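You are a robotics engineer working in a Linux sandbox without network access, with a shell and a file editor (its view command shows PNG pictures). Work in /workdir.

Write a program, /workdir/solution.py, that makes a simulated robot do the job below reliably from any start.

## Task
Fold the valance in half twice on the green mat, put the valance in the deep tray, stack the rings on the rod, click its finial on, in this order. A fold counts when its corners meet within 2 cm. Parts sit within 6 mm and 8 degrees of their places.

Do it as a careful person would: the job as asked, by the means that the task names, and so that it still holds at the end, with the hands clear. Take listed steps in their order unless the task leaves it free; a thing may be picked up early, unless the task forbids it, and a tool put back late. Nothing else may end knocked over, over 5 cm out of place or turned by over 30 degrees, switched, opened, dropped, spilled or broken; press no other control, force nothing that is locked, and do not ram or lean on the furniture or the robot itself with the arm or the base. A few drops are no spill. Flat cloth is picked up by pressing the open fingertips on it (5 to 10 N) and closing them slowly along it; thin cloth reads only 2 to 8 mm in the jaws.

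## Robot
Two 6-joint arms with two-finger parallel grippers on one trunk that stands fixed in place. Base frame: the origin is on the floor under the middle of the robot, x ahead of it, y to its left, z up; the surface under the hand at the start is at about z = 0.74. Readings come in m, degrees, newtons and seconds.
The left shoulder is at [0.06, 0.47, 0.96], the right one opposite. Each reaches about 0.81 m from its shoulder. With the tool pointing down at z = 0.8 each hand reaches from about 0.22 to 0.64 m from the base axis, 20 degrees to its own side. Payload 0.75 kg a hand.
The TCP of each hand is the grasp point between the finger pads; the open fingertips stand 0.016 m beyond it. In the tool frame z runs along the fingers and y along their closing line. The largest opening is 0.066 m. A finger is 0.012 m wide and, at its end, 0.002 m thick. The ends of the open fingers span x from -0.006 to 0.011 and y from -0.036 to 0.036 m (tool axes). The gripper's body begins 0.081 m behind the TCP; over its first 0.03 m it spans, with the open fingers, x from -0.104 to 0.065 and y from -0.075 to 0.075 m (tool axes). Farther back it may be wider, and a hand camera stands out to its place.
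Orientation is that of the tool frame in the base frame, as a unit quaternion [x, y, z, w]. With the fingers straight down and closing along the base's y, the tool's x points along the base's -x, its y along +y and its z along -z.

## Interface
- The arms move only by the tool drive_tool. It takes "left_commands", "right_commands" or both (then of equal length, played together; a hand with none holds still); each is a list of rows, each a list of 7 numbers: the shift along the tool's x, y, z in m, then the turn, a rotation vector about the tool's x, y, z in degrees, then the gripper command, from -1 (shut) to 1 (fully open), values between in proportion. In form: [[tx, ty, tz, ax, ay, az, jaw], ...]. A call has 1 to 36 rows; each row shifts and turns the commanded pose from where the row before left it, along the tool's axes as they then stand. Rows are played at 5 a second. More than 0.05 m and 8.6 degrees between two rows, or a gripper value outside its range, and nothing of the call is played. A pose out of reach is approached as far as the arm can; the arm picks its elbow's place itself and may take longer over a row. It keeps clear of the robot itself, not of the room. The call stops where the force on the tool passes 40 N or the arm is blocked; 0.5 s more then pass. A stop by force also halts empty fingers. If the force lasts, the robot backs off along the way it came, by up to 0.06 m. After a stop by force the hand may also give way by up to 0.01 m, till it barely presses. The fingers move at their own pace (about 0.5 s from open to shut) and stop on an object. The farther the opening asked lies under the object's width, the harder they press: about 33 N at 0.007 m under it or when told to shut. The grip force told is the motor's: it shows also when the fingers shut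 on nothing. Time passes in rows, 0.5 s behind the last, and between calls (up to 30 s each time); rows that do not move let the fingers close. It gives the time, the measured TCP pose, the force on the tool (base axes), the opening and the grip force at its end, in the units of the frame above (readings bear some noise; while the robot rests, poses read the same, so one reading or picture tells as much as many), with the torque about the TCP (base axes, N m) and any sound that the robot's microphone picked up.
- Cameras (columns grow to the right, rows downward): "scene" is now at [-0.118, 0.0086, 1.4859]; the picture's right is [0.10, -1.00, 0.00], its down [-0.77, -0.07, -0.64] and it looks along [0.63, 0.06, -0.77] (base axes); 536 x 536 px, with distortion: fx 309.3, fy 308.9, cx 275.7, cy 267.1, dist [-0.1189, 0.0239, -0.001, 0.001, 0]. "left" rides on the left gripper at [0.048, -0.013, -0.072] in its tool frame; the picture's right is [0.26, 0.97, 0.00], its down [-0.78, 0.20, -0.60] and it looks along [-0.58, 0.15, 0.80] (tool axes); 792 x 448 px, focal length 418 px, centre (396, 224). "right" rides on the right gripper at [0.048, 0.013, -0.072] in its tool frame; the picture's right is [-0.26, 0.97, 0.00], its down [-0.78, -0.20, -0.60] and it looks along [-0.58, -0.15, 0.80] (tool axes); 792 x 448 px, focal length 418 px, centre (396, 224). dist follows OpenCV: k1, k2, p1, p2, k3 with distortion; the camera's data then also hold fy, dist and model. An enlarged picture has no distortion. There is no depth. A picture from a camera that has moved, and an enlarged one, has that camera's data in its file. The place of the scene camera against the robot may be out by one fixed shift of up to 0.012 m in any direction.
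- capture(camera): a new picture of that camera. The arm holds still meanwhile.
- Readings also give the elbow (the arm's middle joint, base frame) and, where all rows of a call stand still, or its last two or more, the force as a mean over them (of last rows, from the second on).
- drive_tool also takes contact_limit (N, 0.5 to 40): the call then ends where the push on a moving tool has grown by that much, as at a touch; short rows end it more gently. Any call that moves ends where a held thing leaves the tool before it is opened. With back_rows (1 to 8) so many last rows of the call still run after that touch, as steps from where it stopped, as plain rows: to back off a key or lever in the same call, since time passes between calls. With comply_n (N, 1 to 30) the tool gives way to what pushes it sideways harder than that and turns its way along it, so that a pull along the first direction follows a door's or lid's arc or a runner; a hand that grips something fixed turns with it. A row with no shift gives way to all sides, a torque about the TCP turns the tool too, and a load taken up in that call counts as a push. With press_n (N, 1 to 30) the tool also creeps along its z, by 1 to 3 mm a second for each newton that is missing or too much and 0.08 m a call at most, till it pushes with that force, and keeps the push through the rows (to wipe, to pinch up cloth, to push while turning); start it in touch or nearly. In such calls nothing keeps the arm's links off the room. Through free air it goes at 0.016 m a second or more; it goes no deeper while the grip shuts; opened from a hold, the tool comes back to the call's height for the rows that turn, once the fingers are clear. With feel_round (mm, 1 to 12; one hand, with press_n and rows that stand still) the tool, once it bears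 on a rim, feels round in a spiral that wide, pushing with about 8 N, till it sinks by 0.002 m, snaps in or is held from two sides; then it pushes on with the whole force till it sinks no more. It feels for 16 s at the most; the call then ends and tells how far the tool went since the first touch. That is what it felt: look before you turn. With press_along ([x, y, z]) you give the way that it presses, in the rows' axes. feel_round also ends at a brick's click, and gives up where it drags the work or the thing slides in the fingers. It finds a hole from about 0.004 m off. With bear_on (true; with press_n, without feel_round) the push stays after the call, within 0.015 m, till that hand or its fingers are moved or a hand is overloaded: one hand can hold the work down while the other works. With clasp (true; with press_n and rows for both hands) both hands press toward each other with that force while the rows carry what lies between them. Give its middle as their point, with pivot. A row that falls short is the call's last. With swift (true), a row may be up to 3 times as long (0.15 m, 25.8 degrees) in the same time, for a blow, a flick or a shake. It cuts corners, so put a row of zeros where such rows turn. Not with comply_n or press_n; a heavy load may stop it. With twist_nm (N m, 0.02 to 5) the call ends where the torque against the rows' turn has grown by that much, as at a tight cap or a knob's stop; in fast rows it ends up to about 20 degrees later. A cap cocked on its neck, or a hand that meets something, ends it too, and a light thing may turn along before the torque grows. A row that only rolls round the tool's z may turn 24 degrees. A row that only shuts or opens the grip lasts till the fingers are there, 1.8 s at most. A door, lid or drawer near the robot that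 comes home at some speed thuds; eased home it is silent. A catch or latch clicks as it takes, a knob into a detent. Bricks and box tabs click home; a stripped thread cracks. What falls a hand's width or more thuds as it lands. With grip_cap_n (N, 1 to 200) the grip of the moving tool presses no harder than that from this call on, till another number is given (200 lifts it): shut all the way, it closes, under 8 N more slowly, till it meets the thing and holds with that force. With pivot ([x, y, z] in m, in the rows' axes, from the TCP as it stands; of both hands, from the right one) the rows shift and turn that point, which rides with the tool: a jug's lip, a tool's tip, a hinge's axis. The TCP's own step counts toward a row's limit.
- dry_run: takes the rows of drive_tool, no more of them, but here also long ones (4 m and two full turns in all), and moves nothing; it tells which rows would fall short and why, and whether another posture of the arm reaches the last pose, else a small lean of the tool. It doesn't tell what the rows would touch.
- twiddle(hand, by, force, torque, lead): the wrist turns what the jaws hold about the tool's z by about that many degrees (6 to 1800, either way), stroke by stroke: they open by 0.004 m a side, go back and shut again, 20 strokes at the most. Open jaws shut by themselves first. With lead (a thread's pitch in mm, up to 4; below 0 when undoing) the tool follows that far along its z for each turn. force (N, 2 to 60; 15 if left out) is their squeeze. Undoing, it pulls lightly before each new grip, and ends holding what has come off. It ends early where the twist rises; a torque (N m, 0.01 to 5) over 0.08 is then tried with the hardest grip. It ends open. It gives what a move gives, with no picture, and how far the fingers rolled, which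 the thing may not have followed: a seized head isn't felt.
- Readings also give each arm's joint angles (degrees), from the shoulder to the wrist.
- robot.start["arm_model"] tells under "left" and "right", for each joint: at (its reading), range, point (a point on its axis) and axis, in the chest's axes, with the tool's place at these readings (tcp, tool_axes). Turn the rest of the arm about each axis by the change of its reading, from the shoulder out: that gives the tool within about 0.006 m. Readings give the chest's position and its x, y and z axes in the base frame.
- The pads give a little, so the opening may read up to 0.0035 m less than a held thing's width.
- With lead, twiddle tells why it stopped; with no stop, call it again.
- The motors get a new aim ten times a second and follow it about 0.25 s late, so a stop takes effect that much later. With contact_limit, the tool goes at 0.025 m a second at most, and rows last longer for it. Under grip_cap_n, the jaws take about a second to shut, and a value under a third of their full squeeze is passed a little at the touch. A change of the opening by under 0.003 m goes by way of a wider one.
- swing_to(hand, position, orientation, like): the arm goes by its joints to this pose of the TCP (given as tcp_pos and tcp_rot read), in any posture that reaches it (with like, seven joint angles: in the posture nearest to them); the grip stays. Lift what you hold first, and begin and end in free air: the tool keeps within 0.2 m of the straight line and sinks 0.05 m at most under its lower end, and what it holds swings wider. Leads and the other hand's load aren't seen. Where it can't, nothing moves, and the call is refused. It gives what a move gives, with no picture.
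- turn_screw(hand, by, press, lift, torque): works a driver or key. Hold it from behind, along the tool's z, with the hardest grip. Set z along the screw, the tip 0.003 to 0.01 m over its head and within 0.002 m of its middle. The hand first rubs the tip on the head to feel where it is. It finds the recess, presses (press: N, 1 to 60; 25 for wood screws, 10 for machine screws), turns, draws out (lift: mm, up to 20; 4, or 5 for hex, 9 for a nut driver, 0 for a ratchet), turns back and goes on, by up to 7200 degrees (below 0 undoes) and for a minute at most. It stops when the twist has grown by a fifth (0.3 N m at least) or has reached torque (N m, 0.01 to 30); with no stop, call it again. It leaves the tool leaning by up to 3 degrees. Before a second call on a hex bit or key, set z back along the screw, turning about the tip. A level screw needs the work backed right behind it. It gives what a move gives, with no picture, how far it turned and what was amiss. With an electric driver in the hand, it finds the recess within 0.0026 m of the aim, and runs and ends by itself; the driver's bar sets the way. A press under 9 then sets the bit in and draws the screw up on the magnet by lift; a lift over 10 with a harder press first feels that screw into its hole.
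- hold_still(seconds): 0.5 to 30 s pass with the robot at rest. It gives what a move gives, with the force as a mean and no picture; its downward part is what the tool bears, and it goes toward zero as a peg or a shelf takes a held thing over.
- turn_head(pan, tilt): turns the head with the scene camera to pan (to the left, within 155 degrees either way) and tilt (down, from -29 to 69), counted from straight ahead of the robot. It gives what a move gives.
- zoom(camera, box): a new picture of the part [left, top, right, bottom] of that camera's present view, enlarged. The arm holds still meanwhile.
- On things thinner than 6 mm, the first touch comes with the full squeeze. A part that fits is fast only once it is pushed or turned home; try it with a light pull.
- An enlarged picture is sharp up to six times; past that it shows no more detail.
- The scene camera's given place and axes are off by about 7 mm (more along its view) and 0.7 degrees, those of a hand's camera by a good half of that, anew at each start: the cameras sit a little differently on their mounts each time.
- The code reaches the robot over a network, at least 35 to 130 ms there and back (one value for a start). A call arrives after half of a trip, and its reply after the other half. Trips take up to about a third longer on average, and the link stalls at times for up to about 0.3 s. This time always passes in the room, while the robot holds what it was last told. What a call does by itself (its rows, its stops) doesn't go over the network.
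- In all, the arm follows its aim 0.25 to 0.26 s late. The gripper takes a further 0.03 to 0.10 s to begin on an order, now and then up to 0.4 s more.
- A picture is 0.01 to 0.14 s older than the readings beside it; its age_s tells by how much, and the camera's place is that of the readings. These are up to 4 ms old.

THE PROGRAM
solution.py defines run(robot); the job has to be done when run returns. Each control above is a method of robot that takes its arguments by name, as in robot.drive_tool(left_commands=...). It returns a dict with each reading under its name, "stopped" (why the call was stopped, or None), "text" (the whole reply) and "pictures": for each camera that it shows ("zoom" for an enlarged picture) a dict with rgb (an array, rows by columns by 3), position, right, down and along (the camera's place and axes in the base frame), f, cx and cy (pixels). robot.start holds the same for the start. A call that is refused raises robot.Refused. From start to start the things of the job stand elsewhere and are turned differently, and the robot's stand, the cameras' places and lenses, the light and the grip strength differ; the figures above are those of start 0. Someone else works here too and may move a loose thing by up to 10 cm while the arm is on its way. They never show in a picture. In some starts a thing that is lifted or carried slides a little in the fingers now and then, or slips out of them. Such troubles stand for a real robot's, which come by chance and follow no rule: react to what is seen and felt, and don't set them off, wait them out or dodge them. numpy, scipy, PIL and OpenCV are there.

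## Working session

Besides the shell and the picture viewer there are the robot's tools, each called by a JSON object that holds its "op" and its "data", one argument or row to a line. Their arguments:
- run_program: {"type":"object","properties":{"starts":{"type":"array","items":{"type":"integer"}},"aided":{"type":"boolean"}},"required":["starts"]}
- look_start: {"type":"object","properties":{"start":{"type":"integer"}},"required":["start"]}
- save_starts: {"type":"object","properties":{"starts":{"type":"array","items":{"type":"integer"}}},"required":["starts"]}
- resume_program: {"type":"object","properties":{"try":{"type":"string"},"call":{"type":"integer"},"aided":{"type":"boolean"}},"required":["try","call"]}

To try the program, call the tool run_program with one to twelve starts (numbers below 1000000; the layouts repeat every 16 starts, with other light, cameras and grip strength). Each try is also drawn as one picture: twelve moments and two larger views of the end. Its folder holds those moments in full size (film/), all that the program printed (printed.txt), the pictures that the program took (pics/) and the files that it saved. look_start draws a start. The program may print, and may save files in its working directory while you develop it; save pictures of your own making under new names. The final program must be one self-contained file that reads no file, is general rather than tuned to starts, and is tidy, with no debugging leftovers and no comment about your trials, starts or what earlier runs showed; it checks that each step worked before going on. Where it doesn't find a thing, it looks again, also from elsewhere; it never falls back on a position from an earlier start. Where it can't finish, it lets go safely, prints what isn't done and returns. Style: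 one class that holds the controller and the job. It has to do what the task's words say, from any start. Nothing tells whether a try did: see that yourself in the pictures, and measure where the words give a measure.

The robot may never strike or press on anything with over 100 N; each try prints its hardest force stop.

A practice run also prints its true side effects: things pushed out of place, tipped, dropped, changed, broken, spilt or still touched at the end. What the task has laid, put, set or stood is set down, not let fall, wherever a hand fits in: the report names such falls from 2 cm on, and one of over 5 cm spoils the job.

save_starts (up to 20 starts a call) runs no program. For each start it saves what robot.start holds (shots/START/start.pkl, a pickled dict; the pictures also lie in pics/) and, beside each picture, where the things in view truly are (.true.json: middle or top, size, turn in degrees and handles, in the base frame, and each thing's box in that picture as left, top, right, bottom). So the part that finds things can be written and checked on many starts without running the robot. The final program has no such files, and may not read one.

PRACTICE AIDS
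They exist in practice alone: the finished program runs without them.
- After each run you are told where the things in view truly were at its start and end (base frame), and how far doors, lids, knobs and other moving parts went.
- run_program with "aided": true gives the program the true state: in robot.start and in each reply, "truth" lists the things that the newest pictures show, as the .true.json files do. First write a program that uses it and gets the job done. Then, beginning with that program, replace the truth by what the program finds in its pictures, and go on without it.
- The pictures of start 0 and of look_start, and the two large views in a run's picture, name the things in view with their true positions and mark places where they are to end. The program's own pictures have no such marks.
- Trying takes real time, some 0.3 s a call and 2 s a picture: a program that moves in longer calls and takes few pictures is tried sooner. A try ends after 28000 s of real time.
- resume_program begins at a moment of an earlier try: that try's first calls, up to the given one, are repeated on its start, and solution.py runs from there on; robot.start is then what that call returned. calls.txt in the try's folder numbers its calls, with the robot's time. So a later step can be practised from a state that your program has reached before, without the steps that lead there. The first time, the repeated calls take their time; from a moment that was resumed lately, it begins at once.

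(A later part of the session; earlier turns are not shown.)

View /workdir/runs/148_start523/film.png

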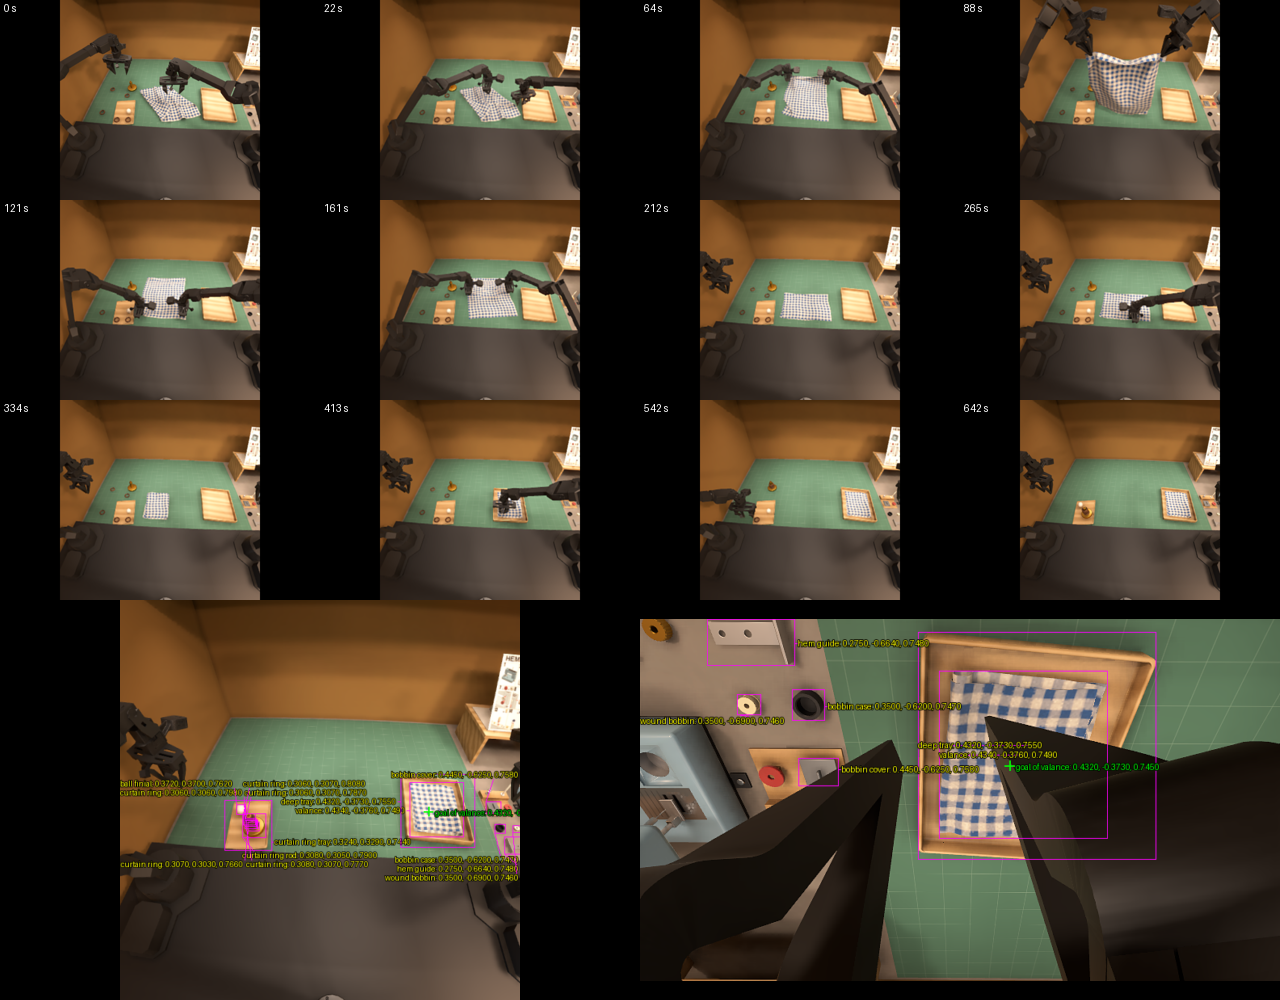

